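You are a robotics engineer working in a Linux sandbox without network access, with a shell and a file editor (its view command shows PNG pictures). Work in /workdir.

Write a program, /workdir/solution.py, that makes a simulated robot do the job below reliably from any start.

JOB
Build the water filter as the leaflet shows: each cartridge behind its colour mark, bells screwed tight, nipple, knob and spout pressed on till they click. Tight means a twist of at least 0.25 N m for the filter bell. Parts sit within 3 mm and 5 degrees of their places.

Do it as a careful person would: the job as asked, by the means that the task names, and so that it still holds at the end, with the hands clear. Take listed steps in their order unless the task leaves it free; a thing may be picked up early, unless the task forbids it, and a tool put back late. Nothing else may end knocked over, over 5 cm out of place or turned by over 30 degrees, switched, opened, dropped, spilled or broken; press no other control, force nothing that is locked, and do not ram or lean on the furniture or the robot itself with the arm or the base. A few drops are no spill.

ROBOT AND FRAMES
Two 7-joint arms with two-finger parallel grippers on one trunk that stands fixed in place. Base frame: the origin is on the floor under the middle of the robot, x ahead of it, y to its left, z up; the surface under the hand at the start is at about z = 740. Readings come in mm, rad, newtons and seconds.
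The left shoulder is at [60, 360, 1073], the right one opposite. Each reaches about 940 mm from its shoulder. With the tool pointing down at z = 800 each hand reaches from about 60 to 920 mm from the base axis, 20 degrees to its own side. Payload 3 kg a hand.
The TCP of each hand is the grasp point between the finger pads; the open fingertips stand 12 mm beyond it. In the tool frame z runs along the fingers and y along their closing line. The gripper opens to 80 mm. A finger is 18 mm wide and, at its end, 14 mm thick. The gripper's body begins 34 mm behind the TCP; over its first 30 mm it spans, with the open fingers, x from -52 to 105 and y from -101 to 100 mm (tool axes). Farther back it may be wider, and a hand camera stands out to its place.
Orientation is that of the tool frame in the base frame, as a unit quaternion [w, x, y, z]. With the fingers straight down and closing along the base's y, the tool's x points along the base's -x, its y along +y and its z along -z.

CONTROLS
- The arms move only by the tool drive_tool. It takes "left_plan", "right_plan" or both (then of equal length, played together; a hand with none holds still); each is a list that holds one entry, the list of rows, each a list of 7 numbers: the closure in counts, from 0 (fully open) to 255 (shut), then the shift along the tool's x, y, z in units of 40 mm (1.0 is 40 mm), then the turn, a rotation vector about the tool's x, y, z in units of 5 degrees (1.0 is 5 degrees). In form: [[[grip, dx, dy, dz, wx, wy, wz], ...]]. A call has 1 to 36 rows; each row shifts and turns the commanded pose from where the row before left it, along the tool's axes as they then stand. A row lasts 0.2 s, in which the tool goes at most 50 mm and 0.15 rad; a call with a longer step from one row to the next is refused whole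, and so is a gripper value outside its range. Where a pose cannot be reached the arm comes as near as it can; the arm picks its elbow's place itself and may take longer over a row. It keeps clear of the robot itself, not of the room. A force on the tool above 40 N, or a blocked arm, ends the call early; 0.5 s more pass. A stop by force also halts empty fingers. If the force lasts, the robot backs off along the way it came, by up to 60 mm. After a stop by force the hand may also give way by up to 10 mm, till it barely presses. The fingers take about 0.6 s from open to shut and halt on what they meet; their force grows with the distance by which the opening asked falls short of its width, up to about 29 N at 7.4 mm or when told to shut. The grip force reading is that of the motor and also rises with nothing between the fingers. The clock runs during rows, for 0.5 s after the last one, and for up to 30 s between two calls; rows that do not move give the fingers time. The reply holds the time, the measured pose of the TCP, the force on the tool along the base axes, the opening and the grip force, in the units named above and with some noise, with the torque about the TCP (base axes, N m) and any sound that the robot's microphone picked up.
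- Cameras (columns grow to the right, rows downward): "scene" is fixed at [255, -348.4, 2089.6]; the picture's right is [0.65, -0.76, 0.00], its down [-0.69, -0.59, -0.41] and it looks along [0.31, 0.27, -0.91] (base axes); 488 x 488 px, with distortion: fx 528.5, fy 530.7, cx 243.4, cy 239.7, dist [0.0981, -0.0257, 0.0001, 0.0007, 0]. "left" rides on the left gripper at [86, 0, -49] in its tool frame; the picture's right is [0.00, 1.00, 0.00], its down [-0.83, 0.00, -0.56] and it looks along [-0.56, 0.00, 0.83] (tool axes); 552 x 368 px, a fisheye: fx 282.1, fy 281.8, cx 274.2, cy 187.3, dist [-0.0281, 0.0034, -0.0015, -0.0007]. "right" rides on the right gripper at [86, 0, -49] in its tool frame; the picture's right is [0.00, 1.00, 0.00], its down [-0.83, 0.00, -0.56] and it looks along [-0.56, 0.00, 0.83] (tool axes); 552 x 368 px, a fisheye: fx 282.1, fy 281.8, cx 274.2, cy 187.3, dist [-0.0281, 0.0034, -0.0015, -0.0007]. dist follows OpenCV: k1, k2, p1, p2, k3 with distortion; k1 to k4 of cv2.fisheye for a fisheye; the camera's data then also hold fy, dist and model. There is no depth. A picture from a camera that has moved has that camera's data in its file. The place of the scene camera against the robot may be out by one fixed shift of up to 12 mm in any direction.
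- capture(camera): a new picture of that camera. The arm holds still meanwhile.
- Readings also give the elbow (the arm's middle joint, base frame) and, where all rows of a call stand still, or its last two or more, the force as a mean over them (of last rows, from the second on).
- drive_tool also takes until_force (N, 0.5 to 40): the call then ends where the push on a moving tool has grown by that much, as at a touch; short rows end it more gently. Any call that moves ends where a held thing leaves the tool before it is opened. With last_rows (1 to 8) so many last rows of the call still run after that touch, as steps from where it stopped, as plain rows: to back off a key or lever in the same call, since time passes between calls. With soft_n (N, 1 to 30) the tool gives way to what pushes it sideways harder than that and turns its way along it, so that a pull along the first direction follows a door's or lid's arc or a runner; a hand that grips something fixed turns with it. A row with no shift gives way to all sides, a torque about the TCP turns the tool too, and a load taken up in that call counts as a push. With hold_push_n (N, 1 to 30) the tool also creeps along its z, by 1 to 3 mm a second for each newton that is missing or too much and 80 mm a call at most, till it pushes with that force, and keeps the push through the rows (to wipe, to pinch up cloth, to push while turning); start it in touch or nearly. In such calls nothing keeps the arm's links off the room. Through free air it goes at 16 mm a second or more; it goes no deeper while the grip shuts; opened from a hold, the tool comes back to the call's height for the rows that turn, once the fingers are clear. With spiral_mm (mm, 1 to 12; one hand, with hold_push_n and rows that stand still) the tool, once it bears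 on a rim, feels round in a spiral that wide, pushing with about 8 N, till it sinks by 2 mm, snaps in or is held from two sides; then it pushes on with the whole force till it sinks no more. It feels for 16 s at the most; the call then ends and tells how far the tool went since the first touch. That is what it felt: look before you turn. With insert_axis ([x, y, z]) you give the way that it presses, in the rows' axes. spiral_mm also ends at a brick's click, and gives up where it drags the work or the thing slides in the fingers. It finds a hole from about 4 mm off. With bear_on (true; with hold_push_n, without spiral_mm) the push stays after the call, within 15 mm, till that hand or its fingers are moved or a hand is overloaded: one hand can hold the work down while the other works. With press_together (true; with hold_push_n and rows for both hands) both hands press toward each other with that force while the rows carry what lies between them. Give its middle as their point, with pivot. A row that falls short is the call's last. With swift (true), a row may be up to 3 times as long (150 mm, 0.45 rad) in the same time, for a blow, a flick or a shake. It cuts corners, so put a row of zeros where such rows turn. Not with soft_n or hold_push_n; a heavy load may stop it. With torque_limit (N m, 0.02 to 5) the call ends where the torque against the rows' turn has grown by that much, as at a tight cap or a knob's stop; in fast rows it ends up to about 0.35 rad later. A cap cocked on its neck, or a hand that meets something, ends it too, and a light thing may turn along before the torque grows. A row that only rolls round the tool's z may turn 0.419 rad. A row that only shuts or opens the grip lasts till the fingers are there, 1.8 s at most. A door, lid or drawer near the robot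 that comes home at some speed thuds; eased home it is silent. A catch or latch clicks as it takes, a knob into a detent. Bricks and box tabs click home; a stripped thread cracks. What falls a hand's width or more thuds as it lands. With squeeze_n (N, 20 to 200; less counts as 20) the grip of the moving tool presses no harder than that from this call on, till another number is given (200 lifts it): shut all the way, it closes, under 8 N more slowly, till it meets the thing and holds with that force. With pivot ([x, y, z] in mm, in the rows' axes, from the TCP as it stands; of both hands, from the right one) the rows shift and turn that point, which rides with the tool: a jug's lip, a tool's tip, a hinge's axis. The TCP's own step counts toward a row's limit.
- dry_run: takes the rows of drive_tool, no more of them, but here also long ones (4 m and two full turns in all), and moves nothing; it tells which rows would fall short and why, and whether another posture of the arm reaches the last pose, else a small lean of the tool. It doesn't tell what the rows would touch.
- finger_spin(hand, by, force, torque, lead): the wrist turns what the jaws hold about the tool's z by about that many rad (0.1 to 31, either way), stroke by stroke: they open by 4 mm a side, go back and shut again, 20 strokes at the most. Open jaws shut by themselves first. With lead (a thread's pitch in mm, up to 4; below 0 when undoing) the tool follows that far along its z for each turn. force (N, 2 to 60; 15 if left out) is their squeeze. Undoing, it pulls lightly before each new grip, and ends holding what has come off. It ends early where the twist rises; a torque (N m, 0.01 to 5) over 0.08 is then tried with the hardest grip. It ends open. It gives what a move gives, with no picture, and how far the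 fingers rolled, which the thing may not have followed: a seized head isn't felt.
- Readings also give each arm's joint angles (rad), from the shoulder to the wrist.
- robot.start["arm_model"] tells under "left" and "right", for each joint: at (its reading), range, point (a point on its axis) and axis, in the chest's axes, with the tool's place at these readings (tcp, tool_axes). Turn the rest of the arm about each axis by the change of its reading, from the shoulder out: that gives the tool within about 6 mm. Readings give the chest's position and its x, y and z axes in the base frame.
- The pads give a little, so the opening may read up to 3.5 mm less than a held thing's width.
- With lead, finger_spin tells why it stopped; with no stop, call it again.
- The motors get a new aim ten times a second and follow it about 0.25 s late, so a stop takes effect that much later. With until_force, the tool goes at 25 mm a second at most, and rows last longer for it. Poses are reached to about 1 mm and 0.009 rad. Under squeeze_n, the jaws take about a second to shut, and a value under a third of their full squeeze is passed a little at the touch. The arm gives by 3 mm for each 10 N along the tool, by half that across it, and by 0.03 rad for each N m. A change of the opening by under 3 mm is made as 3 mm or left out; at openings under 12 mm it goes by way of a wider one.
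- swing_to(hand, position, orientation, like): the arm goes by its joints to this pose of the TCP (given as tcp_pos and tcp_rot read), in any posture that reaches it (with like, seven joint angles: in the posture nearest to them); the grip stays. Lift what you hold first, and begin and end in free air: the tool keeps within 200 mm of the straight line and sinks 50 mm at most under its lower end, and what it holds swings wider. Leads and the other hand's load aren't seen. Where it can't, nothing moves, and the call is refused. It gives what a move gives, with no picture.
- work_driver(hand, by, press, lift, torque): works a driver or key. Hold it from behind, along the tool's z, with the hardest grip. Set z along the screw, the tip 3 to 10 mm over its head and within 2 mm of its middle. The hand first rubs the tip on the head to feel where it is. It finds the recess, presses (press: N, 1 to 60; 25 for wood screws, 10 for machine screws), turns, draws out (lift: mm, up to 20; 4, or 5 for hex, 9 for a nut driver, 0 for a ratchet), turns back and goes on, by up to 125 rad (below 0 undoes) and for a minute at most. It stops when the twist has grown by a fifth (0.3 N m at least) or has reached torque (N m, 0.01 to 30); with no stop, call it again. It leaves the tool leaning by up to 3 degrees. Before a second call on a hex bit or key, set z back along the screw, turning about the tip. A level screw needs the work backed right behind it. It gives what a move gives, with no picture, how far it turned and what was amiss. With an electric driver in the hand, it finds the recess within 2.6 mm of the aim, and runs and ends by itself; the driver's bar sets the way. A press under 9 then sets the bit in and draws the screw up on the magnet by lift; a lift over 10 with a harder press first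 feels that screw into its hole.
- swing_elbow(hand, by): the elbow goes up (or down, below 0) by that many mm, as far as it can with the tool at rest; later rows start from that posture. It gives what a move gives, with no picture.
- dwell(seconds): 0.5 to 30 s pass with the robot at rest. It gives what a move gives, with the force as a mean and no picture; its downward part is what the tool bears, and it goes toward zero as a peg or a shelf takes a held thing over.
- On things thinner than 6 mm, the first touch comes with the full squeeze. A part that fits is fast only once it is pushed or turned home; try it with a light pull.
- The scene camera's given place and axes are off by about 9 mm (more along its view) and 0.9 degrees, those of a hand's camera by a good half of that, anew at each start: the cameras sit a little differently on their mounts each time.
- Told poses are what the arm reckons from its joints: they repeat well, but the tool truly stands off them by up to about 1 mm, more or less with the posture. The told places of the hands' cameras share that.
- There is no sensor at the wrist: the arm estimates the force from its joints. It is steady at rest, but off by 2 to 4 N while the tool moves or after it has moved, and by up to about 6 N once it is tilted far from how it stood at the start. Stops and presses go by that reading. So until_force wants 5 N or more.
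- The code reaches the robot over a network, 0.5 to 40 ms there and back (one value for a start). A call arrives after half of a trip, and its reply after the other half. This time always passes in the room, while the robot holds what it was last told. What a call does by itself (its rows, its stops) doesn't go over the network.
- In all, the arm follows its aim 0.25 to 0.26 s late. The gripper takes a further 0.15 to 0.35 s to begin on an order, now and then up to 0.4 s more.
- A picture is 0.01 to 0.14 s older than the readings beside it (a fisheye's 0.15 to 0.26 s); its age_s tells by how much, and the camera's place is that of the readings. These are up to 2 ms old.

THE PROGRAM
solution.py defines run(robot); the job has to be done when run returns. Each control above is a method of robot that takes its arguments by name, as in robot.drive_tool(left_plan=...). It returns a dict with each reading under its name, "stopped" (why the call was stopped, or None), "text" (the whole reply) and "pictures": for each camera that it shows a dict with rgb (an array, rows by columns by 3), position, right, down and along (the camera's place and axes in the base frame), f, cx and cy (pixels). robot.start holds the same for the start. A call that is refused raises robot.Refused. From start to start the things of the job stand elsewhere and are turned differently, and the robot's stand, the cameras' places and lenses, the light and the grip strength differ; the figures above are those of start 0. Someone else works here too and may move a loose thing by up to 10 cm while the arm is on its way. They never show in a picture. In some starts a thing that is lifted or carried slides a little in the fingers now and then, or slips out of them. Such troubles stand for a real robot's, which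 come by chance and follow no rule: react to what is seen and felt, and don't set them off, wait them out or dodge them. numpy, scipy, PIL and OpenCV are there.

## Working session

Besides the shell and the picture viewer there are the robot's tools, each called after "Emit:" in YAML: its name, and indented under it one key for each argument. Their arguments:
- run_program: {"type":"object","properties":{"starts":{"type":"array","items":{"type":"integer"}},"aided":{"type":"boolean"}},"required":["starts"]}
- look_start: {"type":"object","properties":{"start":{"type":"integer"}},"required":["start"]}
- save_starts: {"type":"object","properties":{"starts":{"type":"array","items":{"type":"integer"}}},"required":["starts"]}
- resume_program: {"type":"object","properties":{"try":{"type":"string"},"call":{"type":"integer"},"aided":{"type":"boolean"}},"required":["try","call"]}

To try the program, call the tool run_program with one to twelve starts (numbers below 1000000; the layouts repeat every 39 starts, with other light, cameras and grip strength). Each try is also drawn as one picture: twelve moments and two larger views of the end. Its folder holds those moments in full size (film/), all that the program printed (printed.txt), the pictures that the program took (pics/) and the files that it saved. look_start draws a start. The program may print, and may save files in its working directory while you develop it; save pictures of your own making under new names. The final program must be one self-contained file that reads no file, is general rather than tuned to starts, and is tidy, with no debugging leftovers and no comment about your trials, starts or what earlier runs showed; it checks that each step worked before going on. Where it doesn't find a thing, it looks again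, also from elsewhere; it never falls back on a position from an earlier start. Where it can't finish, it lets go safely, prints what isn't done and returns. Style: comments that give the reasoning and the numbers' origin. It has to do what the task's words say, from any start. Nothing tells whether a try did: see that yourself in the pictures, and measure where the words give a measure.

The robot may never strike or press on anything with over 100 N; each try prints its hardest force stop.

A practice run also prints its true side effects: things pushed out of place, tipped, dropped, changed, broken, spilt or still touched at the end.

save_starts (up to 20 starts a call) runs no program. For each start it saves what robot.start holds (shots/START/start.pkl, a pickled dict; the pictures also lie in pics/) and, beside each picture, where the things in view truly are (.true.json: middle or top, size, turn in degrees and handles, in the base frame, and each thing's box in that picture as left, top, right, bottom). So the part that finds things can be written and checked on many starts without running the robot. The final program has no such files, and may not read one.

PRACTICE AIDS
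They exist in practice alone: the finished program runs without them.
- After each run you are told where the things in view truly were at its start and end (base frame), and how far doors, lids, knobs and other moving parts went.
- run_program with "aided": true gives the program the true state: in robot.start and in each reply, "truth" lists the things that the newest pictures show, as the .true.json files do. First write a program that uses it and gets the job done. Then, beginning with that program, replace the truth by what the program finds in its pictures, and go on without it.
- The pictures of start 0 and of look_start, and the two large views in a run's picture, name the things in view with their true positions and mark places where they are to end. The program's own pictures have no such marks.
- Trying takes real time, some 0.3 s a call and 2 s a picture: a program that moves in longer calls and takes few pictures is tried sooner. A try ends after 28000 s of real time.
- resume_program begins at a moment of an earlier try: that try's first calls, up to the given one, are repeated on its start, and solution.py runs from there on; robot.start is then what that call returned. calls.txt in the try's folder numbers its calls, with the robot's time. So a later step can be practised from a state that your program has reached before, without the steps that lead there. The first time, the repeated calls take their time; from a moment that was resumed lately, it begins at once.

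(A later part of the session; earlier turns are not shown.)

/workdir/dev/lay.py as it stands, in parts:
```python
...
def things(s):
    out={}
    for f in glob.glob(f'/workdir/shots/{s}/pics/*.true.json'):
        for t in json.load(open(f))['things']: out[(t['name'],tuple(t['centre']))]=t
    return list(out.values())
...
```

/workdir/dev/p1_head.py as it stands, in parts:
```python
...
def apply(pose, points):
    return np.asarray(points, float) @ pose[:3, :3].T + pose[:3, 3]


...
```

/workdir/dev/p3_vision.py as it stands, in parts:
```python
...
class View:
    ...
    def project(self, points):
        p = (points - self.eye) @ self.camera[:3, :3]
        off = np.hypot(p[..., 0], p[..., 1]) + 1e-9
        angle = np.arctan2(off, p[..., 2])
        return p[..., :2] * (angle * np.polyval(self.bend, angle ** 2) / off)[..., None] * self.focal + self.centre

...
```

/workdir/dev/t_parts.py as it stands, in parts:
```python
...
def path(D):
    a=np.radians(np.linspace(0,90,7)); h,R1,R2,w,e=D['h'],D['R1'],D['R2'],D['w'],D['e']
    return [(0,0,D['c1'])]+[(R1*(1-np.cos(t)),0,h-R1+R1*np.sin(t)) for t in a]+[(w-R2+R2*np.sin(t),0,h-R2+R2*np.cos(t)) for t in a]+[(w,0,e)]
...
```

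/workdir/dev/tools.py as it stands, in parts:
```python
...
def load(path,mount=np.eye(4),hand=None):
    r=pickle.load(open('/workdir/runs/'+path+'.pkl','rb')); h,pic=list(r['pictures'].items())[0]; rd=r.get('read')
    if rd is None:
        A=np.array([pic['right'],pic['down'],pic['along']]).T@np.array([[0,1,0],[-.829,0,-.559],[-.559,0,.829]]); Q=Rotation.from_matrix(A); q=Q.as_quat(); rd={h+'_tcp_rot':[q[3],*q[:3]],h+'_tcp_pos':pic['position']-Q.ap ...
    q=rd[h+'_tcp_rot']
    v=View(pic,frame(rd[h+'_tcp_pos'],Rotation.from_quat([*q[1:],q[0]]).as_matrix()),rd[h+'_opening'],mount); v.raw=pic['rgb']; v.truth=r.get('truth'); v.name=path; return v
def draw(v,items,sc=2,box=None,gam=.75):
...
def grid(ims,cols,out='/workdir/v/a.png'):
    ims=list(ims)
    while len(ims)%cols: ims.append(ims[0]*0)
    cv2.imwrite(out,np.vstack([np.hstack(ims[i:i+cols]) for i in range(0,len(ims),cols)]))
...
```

```bash
cd /workdir; cat dev/tools.py dev/t_base.py dev/t_parts.py dev/xh.py
```

```text
import pickle,json,sys,time
src=''.join(open(f'/workdir/dev/{n}.py').read() for n in ('p1_head','p2_shapes','p3_vision')); exec(src)
np.set_printoptions(suppress=True,precision=2,linewidth=200)
def load(path,mount=np.eye(4),hand=None):
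    r=pickle.load(open('/workdir/runs/'+path+'.pkl','rb')); h,pic=list(r['pictures'].items())[0]; rd=r.get('read')
    if rd is None:
        A=np.array([pic['right'],pic['down'],pic['along']]).T@np.array([[0,1,0],[-.829,0,-.559],[-.559,0,.829]]); Q=Rotation.from_matrix(A); q=Q.as_quat(); rd={h+'_tcp_rot':[q[3],*q[:3]],h+'_tcp_pos':pic['position']-Q.apply([86,0,-49]),h+'_opening':80}
    q=rd[h+'_tcp_rot']
    v=View(pic,frame(rd[h+'_tcp_pos'],Rotation.from_quat([*q[1:],q[0]]).as_matrix()),rd[h+'_opening'],mount); v.raw=pic['rgb']; v.truth=r.get('truth'); v.name=path; return v
def draw(v,items,sc=2,box=None,gam=.75):
    im=(255*(v.raw[:,:,::-1]/255.)**gam).astype(np.uint8); im[v.usable==0]=im[v.usable==0]//2+np.uint8([40,0,40])
    im=cv2.resize(im,None,fx=sc,fy=sc,interpolation=cv2.INTER_CUBIC); allp=[]
    for shape,pose in items:
        P,n=v.outline(shape,pose); uv=(v.project(apply(pose,P))+.5)*sc-.5; allp.append(uv)
        for u,w in uv: cv2.circle(im,(int(round(u*8)),int(round(w*8))),6,(0,0,255),-1,cv2.LINE_AA,3)
    if box:
        uv=np.vstack(allp); c=(uv.min(0)+uv.max(0))/2 if len(uv) else np.array(im.shape[1::-1])/2; im=cv2.getRectSubPix(im,box,(float(int(c[0])),float(int(c[1]))))
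    return np.ascontiguousarray(im[::-1,::-1])
def grid(ims,cols,out='/workdir/v/a.png'):
    ims=list(ims)
    while len(ims)%cols: ims.append(ims[0]*0)
    cv2.imwrite(out,np.vstack([np.hstack(ims[i:i+cols]) for i in range(0,len(ims),cols)]))
def mshow(m): return np.r_[m[:3,3],Rotation.from_matrix(m[:3,:3]).as_rotvec(degrees=True)]
from scipy.spatial import cKDTree
def dimstep(build,D,keys,items,span=1.5,sig=1.0):
    """one Gauss-Newton step on dimensions; items = [(view,pose)]"""
    S=build(D); M=[v.match(S,p,span) for v,p in items]
    def res(D):
        S=build(D); o=[]
        for (v,p),m in zip(items,M):
            P,n=v.outline(S,p); uv=v.project(apply(p,P)); u0=v.project(apply(p,m.points))
            if not len(u0): continue
            i=cKDTree(np.hstack([uv,3*n])).query(np.hstack([u0,3*m.normals]))[1]
            o.append(((uv[i]-m.found)*n[i]).sum(1))
        return np.concatenate(o)
    w=np.concatenate([m.weights for m in M]); r=res(D); J=np.stack([np.clip((res({**D,k:D[k]+.1})-r)/.1,-8,8) for k in keys],1); x=np.zeros(len(keys))
    for _ in range(6):
        t=w/np.sqrt(1+((r+J@x)/.4)**2); x=-np.linalg.lstsq(np.vstack([J*t[:,None],np.eye(len(keys))/sig]),np.r_[r*t,np.zeros(len(keys))],rcond=None)[0]
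    return {**D,**{k:round(float(D[k]+d),2) for k,d in zip(keys,x)}},np.median(np.abs(r[w>.3]))
from tools import *
D=dict(pitch=86,ny=24,nr=23.3,ni=19.5,nh=14,sr=6.7,sx=112.6,sy=-43,sh=13.5,so=11,si=6,vx=43,vr=9.7,vh=7,vs=3.6,hx=135,hy=65,hb=65)
def base(D):
    d=[]
    for k in(-1,0,1):
        x=k*D['pitch']; y=D['ny']
        d+=[Drum(D['nr'],34,34+D['nh'],'sfbo',x,y),Drum(D['ni'],34+D['nh'],34+D['nh'],'nb',x,y),Drum(D['sr'],48,56,'so',x,y)]
    for x in(-D['sx'],D['sx']): d+=[Drum(D['so'],34,34+D['sh'],'sfbo',x,D['sy']),Drum(D['si'],34+D['sh'],34+D['sh'],'nb',x,D['sy'])]
    d+=[Drum(D['vr'],34,34+D['vh'],'sfbo',D['vx'],D['sy']),Drum(D['vs'],41,51,'so',D['vx'],D['sy'])]
    hx,hy,hb=D['hx'],D['hy'],D['hb']
    lines=[((-hx+5,y,34),(hx-5,y,34)) for y in(-hy,hb)]+[((x,-hy+5,34),(x,hb-5,34)) for x in(-hx,hx)]
    return Shape(d,[('blue',(x,D['sy']-9,40)) for x in(-D['sx'],D['sx'])]+[('blue',(D['vx'],D['sy']-7,39))],lines)
def calibrate(views,B,guess):
    ms=[]
    for v in views:
        s=v.search(B,guess,18,(-2,-1,0,1,2))
        if not s: print('none',v.name); continue
        f=v.fit(B,s[0].pose,(5,5,5,1,1,2),spans=(4,3,2,1.5)); ms.append(v.match(B,f.pose,1.5)); v.sc=(s[0].score,f.score)
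    pose,mount=solve(ms,guess,guess,(30,30,0,0,0,10),(0,0,0),30,np.eye(4))
    pose,mount=solve(ms,pose,guess,(30,30,0,0,0,10),(0,0,0),3,mount)
    for sp in(2,1.5): pose,mount=solve([v.match(B,pose,sp) for v in views],pose,guess,(30,30,0,0,0,10),(0,0,0),sp,mount)
    return pose,mount
if __name__=='__main__':
  B=base(D); out={}
  for s in(12,13,22,27,7,31):
    for h in('left','right'):
        t0=time.time(); v=load(f'016_start{s}/survey_{h}'); tb=[t for t in v.truth if t['name']=='filter base'][0]
        f=v.search(B,upright(700,0,740,-90),220,range(-20,21,2),count=2); t1=time.time()
        views=[load(f'016_start{s}/cal_{h}{i}') for i in range(5)]
        pose,mount=calibrate(views,B,f[0].pose); out[s,h]=pose,mount
        print(s,h,'survey',f[0].pose[:2,3]-tb['centre'][:2],np.array([x.score for x in f]),'cal',pose[:2,3]-tb['centre'][:2],'%.2f'%(yaw_of(pose)-tb['yaw']),'mount',mshow(mount),'t %.1f %.1f'%(t1-t0,time.time()-t1))
        print('     ',*[ '%s %.2f'%((lambda g:g.pose[:3,3]-pose[:3,3])(v.fit(B,pose,(5,5,0,0,0,2))),v.score(B,pose)) for v in views])
  pickle.dump(out,open('cal.pkl','wb'))
  grid([draw(v,[(B,pose)],1.35) for v in views[1:]],2)
from tools import *
import glob
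cal=pickle.load(open('cal.pkl','rb')); ML,MR=cal[0,'left'][1],cal[0,'right'][1]
def L(*pats,m=ML): return [load(p[14:-4],m) for pat in pats for p in sorted(glob.glob('/workdir/runs/'+pat+'.pkl'))]
def ring(D): return Shape([Drum(D['ro'],0,D['h'],'sfb'),Drum(D['ri'],0,0,'b'),Drum(D['ri'],D['h'],D['h'],'n')])
def cart(D): return Shape([Drum(D['r'],0,D['h'],'sfbo'),Drum(D['ri'],D['h'],D['h'],'nb')])
def bell(D): return Shape([Drum(D['rf'],0,D['hf'],'sfo'),Drum(D['ri'],D['hf'],D['hf'],'n'),Drum(26,16,96,'o'),Drum(D['rc'],D['c0'],D['c1'],'sfbo')])
def knob(D): return Shape([Drum(D['r'],0,D['h'],'sfbo')])
def nip(D): return Shape([Drum(D['r'],D['c0'],D['c1'],'sfbo'),Drum(D['rb'],D['c1'],D['b1'],'so'),Drum(D['rt'],D['b1'],D['b1'],'b')])
def path(D):
    a=np.radians(np.linspace(0,90,7)); h,R1,R2,w,e=D['h'],D['R1'],D['R2'],D['w'],D['e']
    return [(0,0,D['c1'])]+[(R1*(1-np.cos(t)),0,h-R1+R1*np.sin(t)) for t in a]+[(w-R2+R2*np.sin(t),0,h-R2+R2*np.cos(t)) for t in a]+[(w,0,e)]
def spout(D): return Shape([Drum(D['r'],D['c0'],D['c1'],'sfbo')],tube=path(D))
def joint(build,D,keys,objs,slack=(5,5,0,0,0,0),n=5):
    poses=[p for p,_ in objs]
    for it in range(n):
        S=build(D)
        for i,(p0,vs) in enumerate(objs):
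            for sp in ((4,3,2) if it==0 else (2,)): poses[i]=solve([v.match(S,poses[i],sp) for v in vs],poses[i],p0,slack,(0,0,0),sp)[0]
        D,med=dimstep(build,D,keys,[(v,p) for p,(_,vs) in zip(poses,objs) for v in vs],span=3 if it<2 else 2)
    print(build.__name__,round(med,2),D); S=build(D)
    for p,(p0,vs) in zip(poses,objs):
        print('  ',mshow(p),*['%s%.2f'%((lambda g:(g.pose[:2,3]-p[:2,3]).round(1))(v.fit(S,p,(5,5,0,0,0,0))),v.score(S,p)) for v in vs])
    return S,poses
if __name__=='__main__':
    lv=L('004_start0/part_left*','003_start0/cart0','003_start0/ring?','003_start0/nip?'); rv=L('004_start0/part_right*','003_start0/bell?','003_start0/knob?','003_start0/spout?',m=MR); ims=[]
    def vis(S,p,vs): return [v for v in vs if v.usable[v.pixels(apply(p,v.outline(S,p)[0]))].mean()>.7]
    def do(build,D,keys,ps,vs,**k):
        objs=[(p,vis(build(D),p,vs)) for p in ps]; S,poses=joint(build,D,keys or list(D),objs,**k); vv=sorted(objs[0][1],key=lambda v:np.linalg.norm(v.eye-poses[0][:3,3])); ims.extend(draw(v,[(S,poses[0])],2,(250,330)) for v in (vv[0],vv[len(vv)//2]))
    do(ring,dict(ro=29,ri=24.5,h=4),None,[upright(589,300,752),upright(598,387,752),upright(579,212,752)],lv)
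    do(cart,dict(r=18,h=96,ri=7),None,[upright(776,280,744),upright(766,192,744),upright(785,367,744)],lv)
    do(nip,dict(r=10,c0=12,c1=28.5,rb=5.2,b1=48,rt=4.6),None,[upright(679,220,746)],lv+L('012_start0/n[012]'))
    do(bell,dict(rf=29,hf=16,ri=25,rc=29,c0=96,c1=118),None,[upright(754,-329,744),upright(750,-241,744),upright(757,-417,744)],rv)
    do(knob,dict(r=13.5,h=20.5),None,[upright(576,-266,744)],rv+L('013_start0/k[012]',m=MR))
    do(spout,dict(r=10,c0=13,c1=37,h=139,R1=26,R2=20,w=63,e=103),None,[upright(598.5,-354.5,745,-88)@frame(axes=turn([0,2.2,0]))],rv+L('013_start0/k[01]','014_start0/s[0-4]',m=MR),slack=(5,5,0,3,3,5),n=8)
    grid(ims,6)
import numpy as np, cv2, json, pickle, time
from scipy.spatial.transform import Rotation as Rot
np.set_printoptions(suppress=True,precision=2,linewidth=200)
DOWN=np.diag([-1.,1.,-1.])
def Rz(d): return Rot.from_euler('z',d,degrees=True).as_matrix()
def Ry(d): return Rot.from_euler('y',d,degrees=True).as_matrix()
def Rx(d): return Rot.from_euler('x',d,degrees=True).as_matrix()
def ori(yaw=0,tilt=0): return Rz(yaw)@Ry(-tilt)@DOWN
def cnt(mm): return float(np.clip(round(255*(1-mm/80)),0,255))
class Arm:
    def __init__(s,robot,h,st):
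        s.r=robot; s.h=h; s.st=st; s.g=cnt(st[h+'_opening']); s.sync()
    def sync(s): s.cp,s.cR=s.pose()
    def rd(s,k): return s.st[s.h+'_'+k]
    def pose(s):
        q=s.rd('tcp_rot'); return np.array(s.rd('tcp_pos'),float),Rot.from_quat([q[1],q[2],q[3],q[0]]).as_matrix()
    def rows(s,p,R,step=45,rstep=0.14):
        d=np.array(p,float)-s.cp; w=Rot.from_matrix(s.cR.T@R).as_rotvec()
        n=int(max(1,np.ceil(np.linalg.norm(d)/step),np.ceil(np.linalg.norm(w)/rstep)))
        out=[];Rc=s.cR
        for i in range(n):
            out.append([s.g,*(Rc.T@d/n/40),*(np.degrees(w/n)/5)]); Rc=Rc@Rot.from_rotvec(w/n).as_matrix()
        s.cp=np.array(p,float); s.cR=R
        return [[float(x) for x in r] for r in out]
    def still(s,n): return [[s.g,0,0,0,0,0,0]]*n
    def log(s,tag,r):
        p,R=s.pose(); extra=[l for l in r['text'].split('\n') if not l.startswith(('left','right','chest','time'))]
        extra=[l[:260] for l in extra if not l.startswith('stops so')]
        print(f"{s.st['time_s']:.1f} {s.h[0]} {tag} p{p} e{p-s.cp}{np.degrees(Rot.from_matrix(R@s.cR.T).as_rotvec())} F{s.rd('wrist_force')} M{s.rd('moment')} o{s.rd('opening')} g{s.rd('grasp_force')}",extra or '')
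    def drive(s,rows,tag='drive',**kw):
        r=s.r.drive_tool(**{s.h+'_plan':[rows]},**kw); s.st.update(r); s.log(tag,r)
        if r['stopped'] or 'hold_push_n' in kw: s.sync()
        return r
    def call(s,name,**kw):
        r=getattr(s.r,name)(**kw); s.st.update(r); s.log(name,r); return r
    def go(s,p,R=None,step=45,rstep=0.14,still=1,**kw):
        R=s.cR if R is None else R
        rows=s.rows(p,R,step,rstep)+s.still(still)
        while rows:
            r=s.drive(rows[:36],'go',**kw); rows=rows[36:]
            if r['stopped']: break
        return r
    def exact(s,p,R,tol=0.45):
        p=np.array(p,float); s.go(p,R,still=2)
        for k in range(3):
            q,Q=s.pose(); e=q-p; w=Rot.from_matrix(Q@R.T).as_rotvec()
            if np.linalg.norm(e[:2])<tol and np.linalg.norm(w)<0.006: break
            s.cp,s.cR=q,Q
            s.drive(s.rows(p+[0,0,4],Rz(1.5)@R)+s.rows(p,R)+s.still(2),'fix')
    def up(s,z,**kw): return s.go([*s.cp[:2],z],**kw)
    def grip(s,mm,**kw): s.g=cnt(mm); return s.drive(s.still(1),'grip',**kw)
    def snap(s,name,cam=None):
        r=s.r.capture(camera=cam or s.h); r['read']={k:v for k,v in s.st.items() if k not in('pictures','truth')}
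        pickle.dump(r,open(f'{name}.pkl','wb')); s.truth=r.get('truth'); return r
    def tell(s,*names):
        for t in s.truth or []:
            if any(n in t['name'] for n in names): print('   TRUE',t['name'],t['centre'],t['yaw'],t['tilt'],t['foot_top_z'])
def B(x,y):
    a=np.radians(-89.35); return np.array([664.8,-26.84])+np.array([[np.cos(a),-np.sin(a)],[np.sin(a),np.cos(a)]])@[x,y]
```

```bash
cd /workdir; cat solution.py | sed -n 50,140p; cat runs/015_start0/printed.txt | cut -c1-260 | tail -40; python3 -c "
import pickle
r=pickle.load(open('shots/0/start.pkl','rb'))
print([k for k in r]); print(r['text'][:1500])
"; cat shots/0/pics/000_scene.true.json | head -c 3000
```

```text
    def up(s,z,**kw): return s.go([*s.cp[:2],z],**kw)
    def grip(s,mm,**kw): s.g=cnt(mm); return s.drive(s.still(1),'grip',**kw)
    def snap(s,name,cam=None):
        r=s.r.capture(camera=cam or s.h); r['read']={k:v for k,v in s.st.items() if k not in('pictures','truth')}
        pickle.dump(r,open(f'{name}.pkl','wb')); s.truth=r.get('truth'); return r
    def tell(s,*names):
        for t in s.truth or []:
            if any(n in t['name'] for n in names): print('   TRUE',t['name'],t['centre'],t['yaw'],t['tilt'],t['foot_top_z'])
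def B(x,y):
    a=np.radians(-89.35); return np.array([664.8,-26.84])+np.array([[np.cos(a),-np.sin(a)],[np.sin(a),np.cos(a)]])@[x,y]
SH={'left':np.array([60,360.]),'right':np.array([60,-360.])}
def run(robot):
    st=dict(robot.start); L=Arm(robot,'left',st); R=Arm(robot,'right',st)
    T={}
    def snap(A,n):
        A.snap(n)
        for t in A.truth or []: T[t['name']]=t
    for A,s in((L,1),(R,-1)):
        A.go([560,s*230,1060],DOWN,still=2); snap(A,'survey_'+A.h)
    b=T['filter base']; c=np.array(b['centre'][:2]); a=np.radians(b['yaw']); M=np.array([[np.cos(a),-np.sin(a)],[np.sin(a),np.cos(a)]]); W=lambda x,y:c+M@[x,y-2]
    for A,s in((R,-1),(L,1)):
        O_=L if A is R else R
        O_.go([500,-s*380,1060],DOWN)
        d=c-SH[A.h]; rad=np.degrees(np.arctan2(d[1],d[0])); u=d/np.linalg.norm(d)
        for i,(back,z,yaw,tilt) in enumerate(((110,1020,rad*.5,0),(70,930,rad+65,0),(70,930,rad-65,0),(80,890,0,0),(60,860,rad*.5,22))):
            A.go([*(c-u*back),z],ori(yaw,tilt),still=2); snap(A,f'cal_{A.h}{i}')
        p=W(s*86.4,26); d=p-SH[A.h]; rad=np.degrees(np.arctan2(d[1],d[0])); D=np.linalg.norm(d)
        for Lw in (700,712):
            zs=(900,850) if A is L else (1020,890)
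            for t in range(0,45):
                tr=np.radians(t)
                if all(np.hypot(D-88*np.cos(tr)-207*np.sin(tr),z+207*np.cos(tr)-88*np.sin(tr)-1073)<Lw for z in zs): break
            print('REACH',A.h,D,Lw,t)
            for z in zs:
                r=A.go([*p,z],ori(rad,t),still=3); print('   q',A.rd('joint angles'),A.rd('elbow'))
                if np.linalg.norm(A.pose()[0]-A.cp)>3: print(r['text'])
        A.go([560,s*230,1060],DOWN)
485.2 r go p[ 623.7 -139.8  908. ] e[0.02 0.01 0.  ][ 0.05 -0.33  0.2 ] F[-1.0, -0.7, -0.3] M[0.18, -0.12, 0.15] o9.5 g28.6 
486.5 r fix p[ 623.4 -139.8  907.9] e[-0.28  0.01 -0.1 ][ 0.2   0.16 -0.26] F[-0.7, -0.3, 0.1] M[0.02, -0.02, 0.0] o9.5 g29.1 
487.9 r fix p[ 624.  -140.4  908.4] e[ 0.32 -0.59  0.4 ][-0.08 -0.23  0.09] F[-0.6, -0.5, -0.7] M[0.04, 0.01, 0.15] o9.5 g28.9 
489.2 r fix p[ 623.8 -139.4  907.9] e[ 0.12  0.41 -0.1 ][0.04 0.48 0.09] F[-1.4, -0.7, -0.2] M[0.16, -0.06, 0.12] o9.5 g28.9 
   TRUE swan spout [593.0, -137.0, 868.0] -90.0 4 [794.0, 942.0]
491.3 r go p[ 624.3 -139.1  900.4] e[ 0.62  0.71 15.4 ][0.04 0.48 0.09] F[-1.2, -0.4, 0.5] M[0.18, -0.08, 0.21] o9.5 g29.0 ["stopped in row 7 (right hand): the force on the tool changed by as much as was asked; the commanded pose now lies on the row's line, as
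   TRUE swan spout [593.0, -137.0, 861.0] -90.0 4 [787.0, 935.0]
492.7 r go p[ 624.6 -139.1  900.4] e[0.3 0.  2. ][0. 0. 0.] F[-1.8, -0.8, 4.3] M[0.15, 0.0, 0.21] o9.5 g29.4 
494.0 r go p[ 624.6 -139.5  900.4] e[ 0.3 -0.4  4. ][ 0.02 -0.11 -0.  ] F[-1.6, -0.8, 7.7] M[0.22, 0.06, 0.16] o9.5 g29.2 
495.4 r go p[ 625.1 -138.6  900.5] e[0.8 0.5 6.1][ 0.04 -0.23 -0.  ] F[-1.4, -1.7, 11.3] M[0.19, 0.02, 0.08] o9.5 g29.1 
496.7 r go p[ 625.9 -139.   900.3] e[1.6 0.1 7.9][ 0.16 -0.32 -0.12] F[-0.9, -1.3, 15.4] M[0.17, 0.12, 0.0] o9.5 g28.2 
498.0 r go p[ 626.1 -139.   900.3] e[1.8 0.1 9.9][ 0.18 -0.43 -0.01] F[-1.2, -1.5, 18.7] M[0.19, 0.14, 0.0] o9.5 g28.7 
499.4 r go p[ 626.8 -138.7  900.4] e[ 2.5  0.4 12. ][ 0.18 -0.43 -0.01] F[-1.3, -1.6, 21.9] M[0.19, 0.11, 0.05] o9.5 g29.3 
500.7 r go p[ 626.9 -137.8  900.1] e[ 2.6  1.3 13.7][ 0.25 -0.89 -0.01] F[-0.6, -1.9, 24.4] M[0.23, -0.03, 0.02] o9.5 g28.7 
502.1 r go p[ 627.8 -137.6  899.4] e[ 3.5  1.5 15. ][ 0.39 -0.98 -0.01] F[-1.0, -1.3, 25.5] M[0.25, -0.07, 0.0] o9.5 g29.2 
503.4 r go p[ 627.8 -137.2  898.7] e[ 3.5  1.9 16.3][ 0.39 -0.98 -0.01] F[-1.0, -1.0, 27.4] M[0.3, -0.14, -0.03] o9.5 g29.2 
504.8 r go p[ 628.  -137.7  898.3] e[ 3.7  1.4 17.9][ 0.63 -1.06 -0.02] F[-0.9, -0.9, 30.8] M[0.37, 0.08, 0.01] o9.5 g28.9 
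506.1 r go p[ 627.2 -137.1  892.8] e[ 2.9  2.  14.4][ 0.58 -0.72 -0.02] F[-1.1, -0.1, 25.2] M[0.39, 0.1, 0.26] o9.5 g29.6 
507.4 r go p[ 627.4 -136.9  892.6] e[ 3.1  2.2 16.2][ 0.59 -0.83 -0.02] F[-0.9, -0.3, 27.8] M[0.36, 0.1, 0.25] o9.4 g29.2 
508.8 r go p[ 627.1 -136.7  890.4] e[ 2.8  2.4 16. ][ 0.58 -0.72 -0.02] F[-1.8, -0.1, 28.4] M[0.41, 0.02, 0.27] o9.4 g29.5 
510.1 r go p[ 627.2 -136.6  890.4] e[ 2.9  2.5 18. ][ 0.58 -0.72 -0.02] F[-2.4, -0.9, 32.5] M[0.35, 0.09, 0.26] o9.4 g28.5 
511.5 r go p[ 627.2 -136.7  890.3] e[ 2.9  2.4 19.9][ 0.58 -0.72 -0.02] F[-2.4, -0.9, 35.9] M[0.33, 0.14, 0.21] o9.4 g29.2 
   TRUE swan spout [596.0, -142.0, 861.0] -77.0 4 [787.0, 935.0]
512.6 r go p[ 626.4 -136.9  890.3] e[-0.8 -0.2  0. ][-0.19 -0.25  0.09] F[-1.3, -0.6, 0.2] M[0.19, -0.09, 0.13] o9.4 g28.2 
513.8 r grip p[ 626.4 -136.8  890.2] e[-0.8 -0.1 -0.1][-0.19 -0.25  0.09] F[-1.3, -0.6, -0.3] M[0.19, -0.08, 0.13] o36.4 g0.0 
515.1 r go p[ 622.9 -139.5  960. ] e[-0.78  0.31  0.  ][-0.19 -0.25  0.09] F[-1.5, 0.0, 0.3] M[0.09, -0.12, 0.01] o36.4 g0.1 
   TRUE filter base [668.0, -27.0, 769.0] -91.0 0 [740.0, 798.0]
   TRUE swan spout [604.0, -260.0, 752.0] -158.0 93 [739.0, 766.0]
516.5 r go p[ 558.6 -249.4 1000.1] e[-1.4  0.6  0.1][-0.11 -0.34 -0.11] F[-1.5, 0.2, 0.9] M[0.14, -0.23, 0.03] o36.4 g0.1 
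['stopped', 'text', 'time_s', 'left_tcp_pos', 'left_tcp_rot', 'left_wrist_force', 'left_moment', 'left_opening', 'left_grasp_force', 'left_joint angles', 'left_elbow', 'right_tcp_pos', 'right_tcp_rot', 'right_wrist_force', 'right_moment', 'right_opening', 'right_grasp_force', 'right_joint angles', 'right_elbow', 'chest position', 'chest axes', 'pictures', 'arm_model']
time_s: 0.0
left_tcp_pos: [542.3, 270.2, 1045.5]
left_tcp_rot: [0.0, 0.0, 1.0, 0.0]
left_wrist_force: [0.0, 0.0, 0.0]
left_moment: [0.0, 0.0, 0.0]
left_opening: 80.1
left_grasp_force: 0.0
left_joint angles: [0.096, -0.14, 0.086, 2.3, 0.014, 0.981, 0.173]
left_elbow: [95.9, 349.0, 1397.0]
right_tcp_pos: [548.6, -222.0, 1067.5]
right_tcp_rot: [0.0, 0.0, 1.0, 0.0]
right_wrist_force: [0.0, 0.0, 0.0]
right_moment: [0.0, 0.0, 0.0]
right_opening: 80.1
right_grasp_force: 0.1
right_joint angles: [0.175, -0.113, 0.098, 2.211, 0.012, 1.044, 0.267]
right_elbow: [104.0, -344.0, 1396.0]
chest position: [-0.0, -0.0, 1072.9]
chest axes: [[1.0, 0.0, 0.0], [0.0, 1.0, 0.0], [0.0, 0.0, 1.0]]
{"time_s": 0.0, "things": [{"name": "filter base", "centre": [667.0, -27.0, 769.0], "size": [270.0, 130.0, 58.0], "yaw": -89.0, "tilt": 0, "foot_top_z": [740.0, 798.0], "box": [201, 217, 280, 271]}, {"name": "seal ring", "centre": [598.0, 386.0, 754.0], "size": [58.0, 58.0, 4.0], "yaw": -96.0, "tilt": 0, "foot_top_z": [752.0, 756.0], "box": [117, 185, 138, 203]}, {"name": "sediment cartridge", "centre": [776.0, 279.0, 792.0], "size": [36.0, 36.0, 96.0], "yaw": -96.0, "tilt": 0, "foot_top_z": [744.0, 840.0], "box": [189, 152, 205, 181]}, {"name": "seal ring", "centre": [589.0, 299.0, 754.0], "size": [58.0, 58.0, 4.0], "yaw": -96.0, "tilt": 0, "foot_top_z": [752.0, 756.0], "box": [137, 205, 158, 224]}, {"name": "carbon cartridge", "centre":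 [766.0, 191.0, 792.0], "size": [36.0, 36.0, 96.0], "yaw": -96.0, "tilt": 0, "foot_top_z": [744.0, 840.0], "box": [210, 173, 225, 201]}, {"name": "seal ring", "centre": [579.0, 211.0, 754.0], "size": [58.0, 58.0, 4.0], "yaw": -96.0, "tilt": 0, "foot_top_z": [752.0, 756.0], "box": [157, 225, 178, 245]}, {"name": "ceramic cartridge", "centre": [785.0, 366.0, 792.0], "size": [36.0, 36.0, 96.0], "yaw": -96.0, "tilt": 0, "foot_top_z": [744.0, 840.0], "box": [168, 133, 185, 163]}, {"name": "filter bell", "centre": [750.0, -240.0, 804.0], "size": [58.0, 58.0, 120.0], "yaw": -88.0, "tilt": 0, "foot_top_z": [744.0, 864.0], "box": [330, 267, 357, 301]}, {"name": "filter bell", "centre": [754.0, -328.0, 804.0], "size": [58.0, 58.0, 120.0], "yaw": -88.0, "tilt": 0, "foot_top_z": [744.0, 864.0], "box": [354, 288, 388, 324]}, {"name": "filter bell", "centre": [757.0, -416.0, 804.0], "size": [58.0, 58.0, 120.0], "yaw": -88.0, "tilt": 0, "foot_top_z": [744.0, 864.0], "box": [384, 311, 421, 347]}, {"name": "hose nipple", "centre": [679.0, 219.0, 770.0], "size": [20.0, 20.0, 48.0], "yaw": -96.0, "tilt": 0, "foot_top_z": [746.0, 794.0], "box": [186, 201, 194, 211]}, {"name": "swan spout", "centre": [601.0, -386.0, 817.0], "size": [20.0, 78.0, 143.0], "yaw": 2.0, "tilt": 2, "foot_top_z": [744.0, 890.0], "box": [335, 356, 374, 379]}, {"name": "tap knob", "centre": [576.0, -265.0, 755.0], "size": [27.0, 27.0, 22.0], "yaw": -88.0, "tilt": 0, "foot_top_z": [744.0, 766.0], "box": [299, 346, 310, 355]}, {"name": "aluminium tray", "centre": [686.0, 288.0, 749.0], "size": [280.0, 320.0, 18.0], "yaw": -96.0, "tilt": 0, "foot_top_z": [740.0, 758.0], "box": [102, 134, 246, 261]}, {"name": "baking tray", "centre": [669.0, -332.0, 749.0], "size": [280.0, 320.0, 18.0], "yaw": -88.0, "tilt": 0, "foot_top_z":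 [740.0, 758.0], "box": [268, 263, 428, 428]}]}
```

View /workdir/v/a.png

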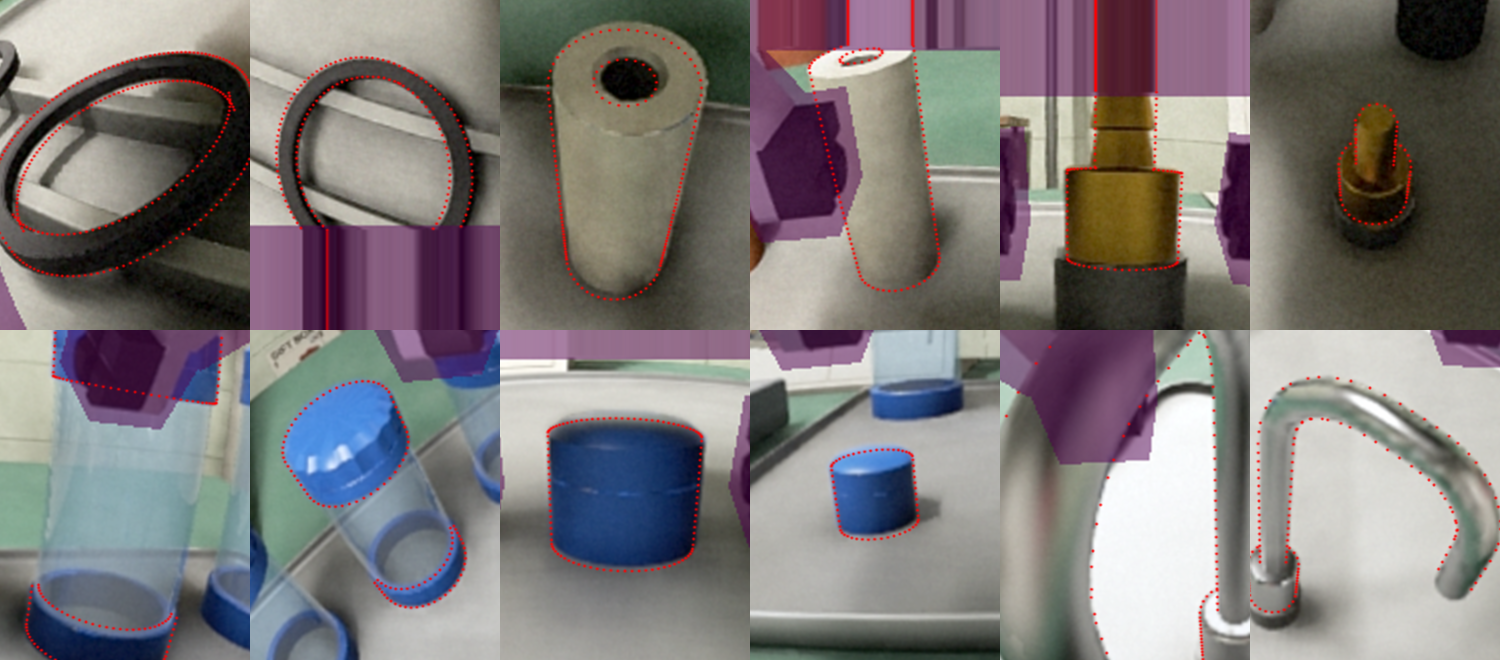

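View /workdir/start0/pics/000_scene.png

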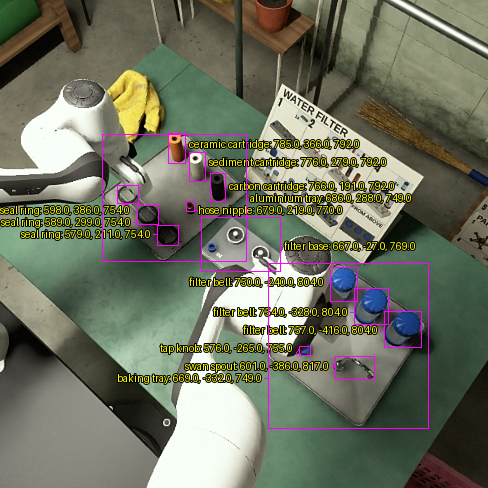

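```bash
cd /workdir/dev; cat > t_marks.py <<'E'
from tools import *
cal=pickle.load(open('cal.pkl','rb')); ims=[]
for s in (12,13,22,27,7,31):
  for h,n in (('left','survey_left'),('left','cal_left0'),('right','cal_right4')):
    pose,m=cal[s,h]; v=load(f'016_start{s}/{n}',m)
    X,Z=np.meshgrid(np.arange(-140,140,.6),np.arange(0,-60,-.6))
    # top face strip then front face
    top=np.stack(np.meshgrid(np.arange(-140,140,.6),np.arange(-10,-65,-.6),[34.]),-1)[:,:,0]
    fr=np.stack([X,0*X-65,34+Z],-1)
    P=np.vstack([top,fr]); uv=v.project(apply(pose,P)).astype(np.float32)
    ims.append(cv2.remap(v.raw[:,:,::-1],uv,None,cv2.INTER_CUBIC))
grid(ims,3)
E
python3 t_marks.py; cat lay.py | head -30
```

```text
import json,glob,numpy as np,pickle
np.set_printoptions(suppress=True,precision=0,linewidth=200)
def things(s):
    out={}
    for f in glob.glob(f'/workdir/shots/{s}/pics/*.true.json'):
        for t in json.load(open(f))['things']: out[(t['name'],tuple(t['centre']))]=t
    return list(out.values())
if __name__=='__main__':
  for s in range(39):
    T=things(s); g=lambda n:[t for t in T if n in t['name']]
    b=g('filter base')[0]; a=np.radians(b['yaw']); M=np.array([[np.cos(a),-np.sin(a)],[np.sin(a),np.cos(a)]]); W=lambda x,y:np.array(b['centre'][:2])+M@[x,y-2]
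    dl=lambda p:np.hypot(p[0]-60,p[1]-360); dr=lambda p:np.hypot(p[0]-60,p[1]+360)
    st=pickle.load(open(f'/workdir/shots/{s}/start.pkl','rb'))
    print(s,b['centre'][:2],b['yaw'],b['foot_top_z'],'L',np.array([dl(W(k*86.4,26)) for k in(-1,0,1)]),'R',np.array([dr(W(k*86.4,26)) for k in(-1,0,1)]),'cartL %.0f bellR %.0f'%(max(dl(t['centre']) for t in g('cartridge')),max([dr(t['centre']) for t in g('bell')]+[0])),'nip %.0f knob %.0f'%(dl(W(-113,-41)),dr(W(43,-41))),st['chest position'])
```

View /workdir/v/a.png

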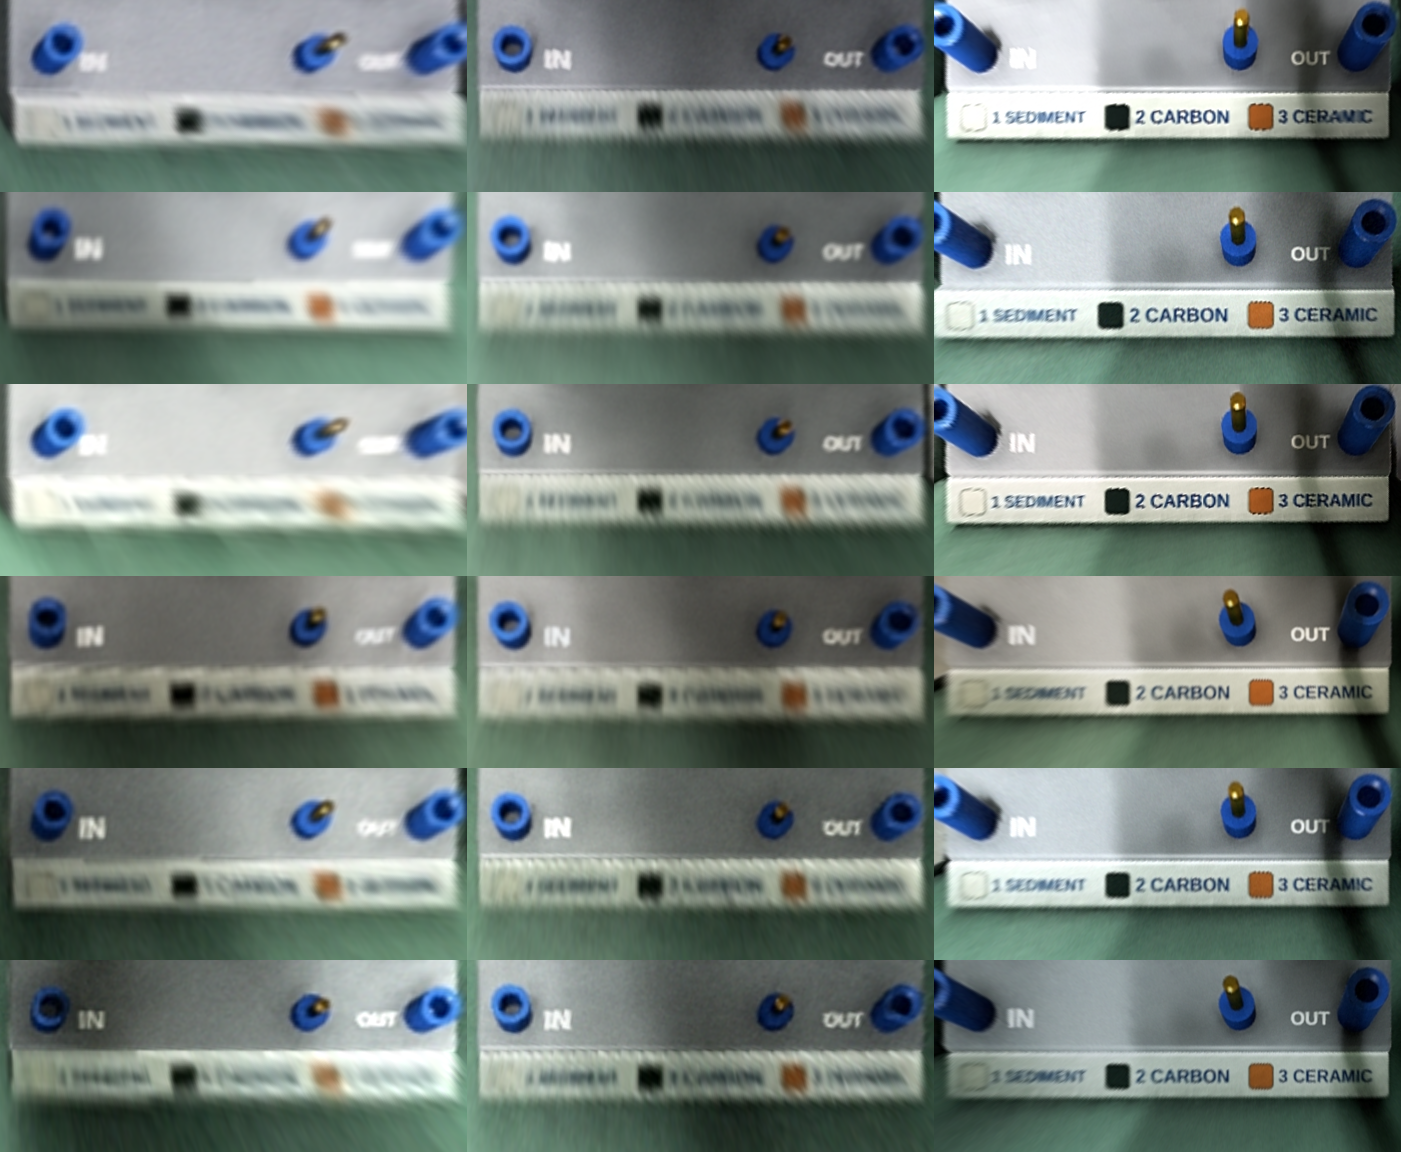

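```bash
cd /workdir/dev; cat > t_sv.py <<'E'
from tools import *
cal=pickle.load(open('cal.pkl','rb')); ims=[]
for s in (12,13,22):
  for h in ('left','right'):
    pose,m=cal[s,h]; v=load(f'016_start{s}/survey_{h}',m); ims.append(draw(v,[],1.3))
grid(ims,2)
E
python3 t_sv.py; python3 - <<'E'
import sys; sys.path.insert(0,'/workdir/dev')
from lay import *
from collections import Counter
print(Counter((t['name'],tuple(t['size'])) for s in range(39) for t in things(s) if 'tray' in t['name']))
print([[t['yaw'] for t in things(s) if 'tray' in t['name']] for s in range(39)])
print([[ (t['yaw'],t['tilt']) for t in things(s) if 'spout' in t['name']] for s in range(39)])
E
grep -h -A3 "finger_spin" /workdir/runs/01[01]*/printed.txt | cut -c1-700 | head -20
```

```text
Counter({('aluminium tray', (280.0, 320.0, 18.0)): 38, ('baking tray', (280.0, 320.0, 18.0)): 34})
[[-96.0, -88.0], [-98.0, -95.0], [-92.0, -100.0], [-93.0, -102.0], [-102.0, -91.0], [-90.0, -102.0], [-93.0, -94.0], [-102.0], [-89.0], [-92.0, -102.0], [-99.0, -90.0], [-102.0, -93.0], [-91.0], [-93.0, -84.0], [-89.0, -102.0], [-96.0, -102.0], [-86.0, -100.0], [-96.0, -86.0], [-96.0, -102.0], [-86.0, -102.0], [-96.0, -102.0], [-102.0, -92.0], [-102.0, -90.0], [-91.0, -98.0], [-95.0, -98.0], [-102.0], [-102.0, -87.0], [-94.0, -102.0], [-99.0, -93.0], [-87.0, -102.0], [-102.0, -86.0], [-88.0, -94.0], [-102.0], [-88.0, -97.0], [-99.0, -84.0], [-98.0, -96.0], [-102.0], [-90.0, -100.0], [-97.0, -90.0]]
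[[(2.0, 2)], [(-5.0, 2)], [(-2.0, 2)], [(-3.0, 2)], [(-1.0, 2)], [(0.0, 2)], [(-4.0, 2)], [(3.0, 2)], [(1.0, 2)], [(-3.0, 2)], [(0.0, 2)], [(-3.0, 2)], [(7.0, 2)], [(6.0, 2)], [(1.0, 2)], [(-6.0, 2)], [(4.0, 2)], [(4.0, 2)], [(-6.0, 2)], [(4.0, 2)], [(-6.0, 2)], [(-2.0, 2)], [(0.0, 2)], [(-1.0, 2)], [(-5.0, 2)], [(4.0, 2)], [(3.0, 2)], [(-4.0, 2)], [(-3.0, 2)], [(3.0, 2)], [(4.0, 2)], [(-4.0, 2)], [(1.0, 2)], [(2.0, 2)], [(6.0, 2)], [(-6.0, 2)], [(-2.0, 2)], [(0.0, 2)], [(0.0, 2)]]
203.1 r finger_spin p[689.   58.7 889.8] e[-1.8 -0.5 -6.2][-0.53  0.8  32.16] F[-1.4, 0.4, 0.2] M[-0.06, -0.08, 0.1] o72.6 g0.1 ['fingers rolled: 12.008', 'strokes: 5']
    [([667.0, -26.0, 769.0], -89.0), ([690.0, 60.0, 838.0], -55.0)]
204.9 r go p[689.1  59.1 889.3] e[ 0.1  0.4 -0.5][ 0.11 -0.11  0.34] F[-0.5, -0.9, 0.2] M[0.06, 0.01, 0.12] o72.6 g0.1 
206.8 r grip p[689.2  59.2 889.4] e[ 0.2  0.5 -0.4][ 0.11 -0.11  0.34] F[0.0, -0.8, 0.2] M[0.23, -0.1, 0.15] o57.5 g29.0 
--
202.1 r finger_spin p[691.1  58.9 889.8] e[ 0.7 -1.3 -2.7][ -0.21   0.21 105.69] F[-0.9, 0.0, 1.0] M[-0.05, -0.08, 0.07] o72.4 g0.1 ['fingers rolled: 2.007', 'strokes: 3', 'stopped: the twist at the wrist rose to the torque asked for']
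203.2 r go p[690.5  59.1 949.7] e[-0.6  0.2 -0.3][0. 0. 0.] F[-1.9, 0.3, 1.6] M[0.15, -0.19, 0.04] o72.4 g0.2 
   TRUE filter base [667.0, -27.0, 769.0] -90.0 0 [740.0, 798.0]
   TRUE filter bell [690.0, 59.0, 838.0] -98.0 0 [778.0, 898.0]
--
299.5 r finger_spin p[692.  -27.3 889.9] e[ 1.1 -0.1 -2.8][ 0.04  0.57 98.78] F[-1.2, 0.2, 0.2] M[0.04, -0.09, -0.03] o72.6 g0.2 ['fingers rolled: 2.304', 'strokes: 3', 'stopped: the twist at the wrist rose to the torque asked for']
300.7 r go p[692.2 -27.4 950.3] e[ 0.2 -0.1  0.3][0. 0. 0.] F[-1.6, 0.3, -0.2] M[0.12, -0.13, 0.04] o72.6 g0.1 
   TRUE filter base [667.0, -27.0, 769.0] -90.0 0 [740.0, 798.0]
   TRUE filter bell [691.0, 59.0, 838.0] -98.0 0 [778.0, 898.0]
--
373.9 r finger_spin p[ 691.6 -113.8  890.6] e[-0.1  0.8 -2.3][ -0.14   0.32 108.32] F[-0.9, -0.8, 0.5] M[0.08, -0.07, 0.1] o72.4 g0.1 ['fingers rolled: 2.094', 'strokes: 3', 'stopped: the twist at the wrist rose to the torque asked for']
375.0 r go p[ 691.2 -113.7  949.7] e[-0.4  0.1 -0.3][0. 0. 0.] F[-1.2, -0.2, -0.9] M[0.15, -0.27, -0.04] o72.4 g0.1 
   TRUE filter base [668.0, -27.0, 769.0] -91.0 0 [740.0, 798.0]
   TRUE filter bell [693.0, 59.0, 838.0] -99.0 0 [778.0, 898.0]
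```

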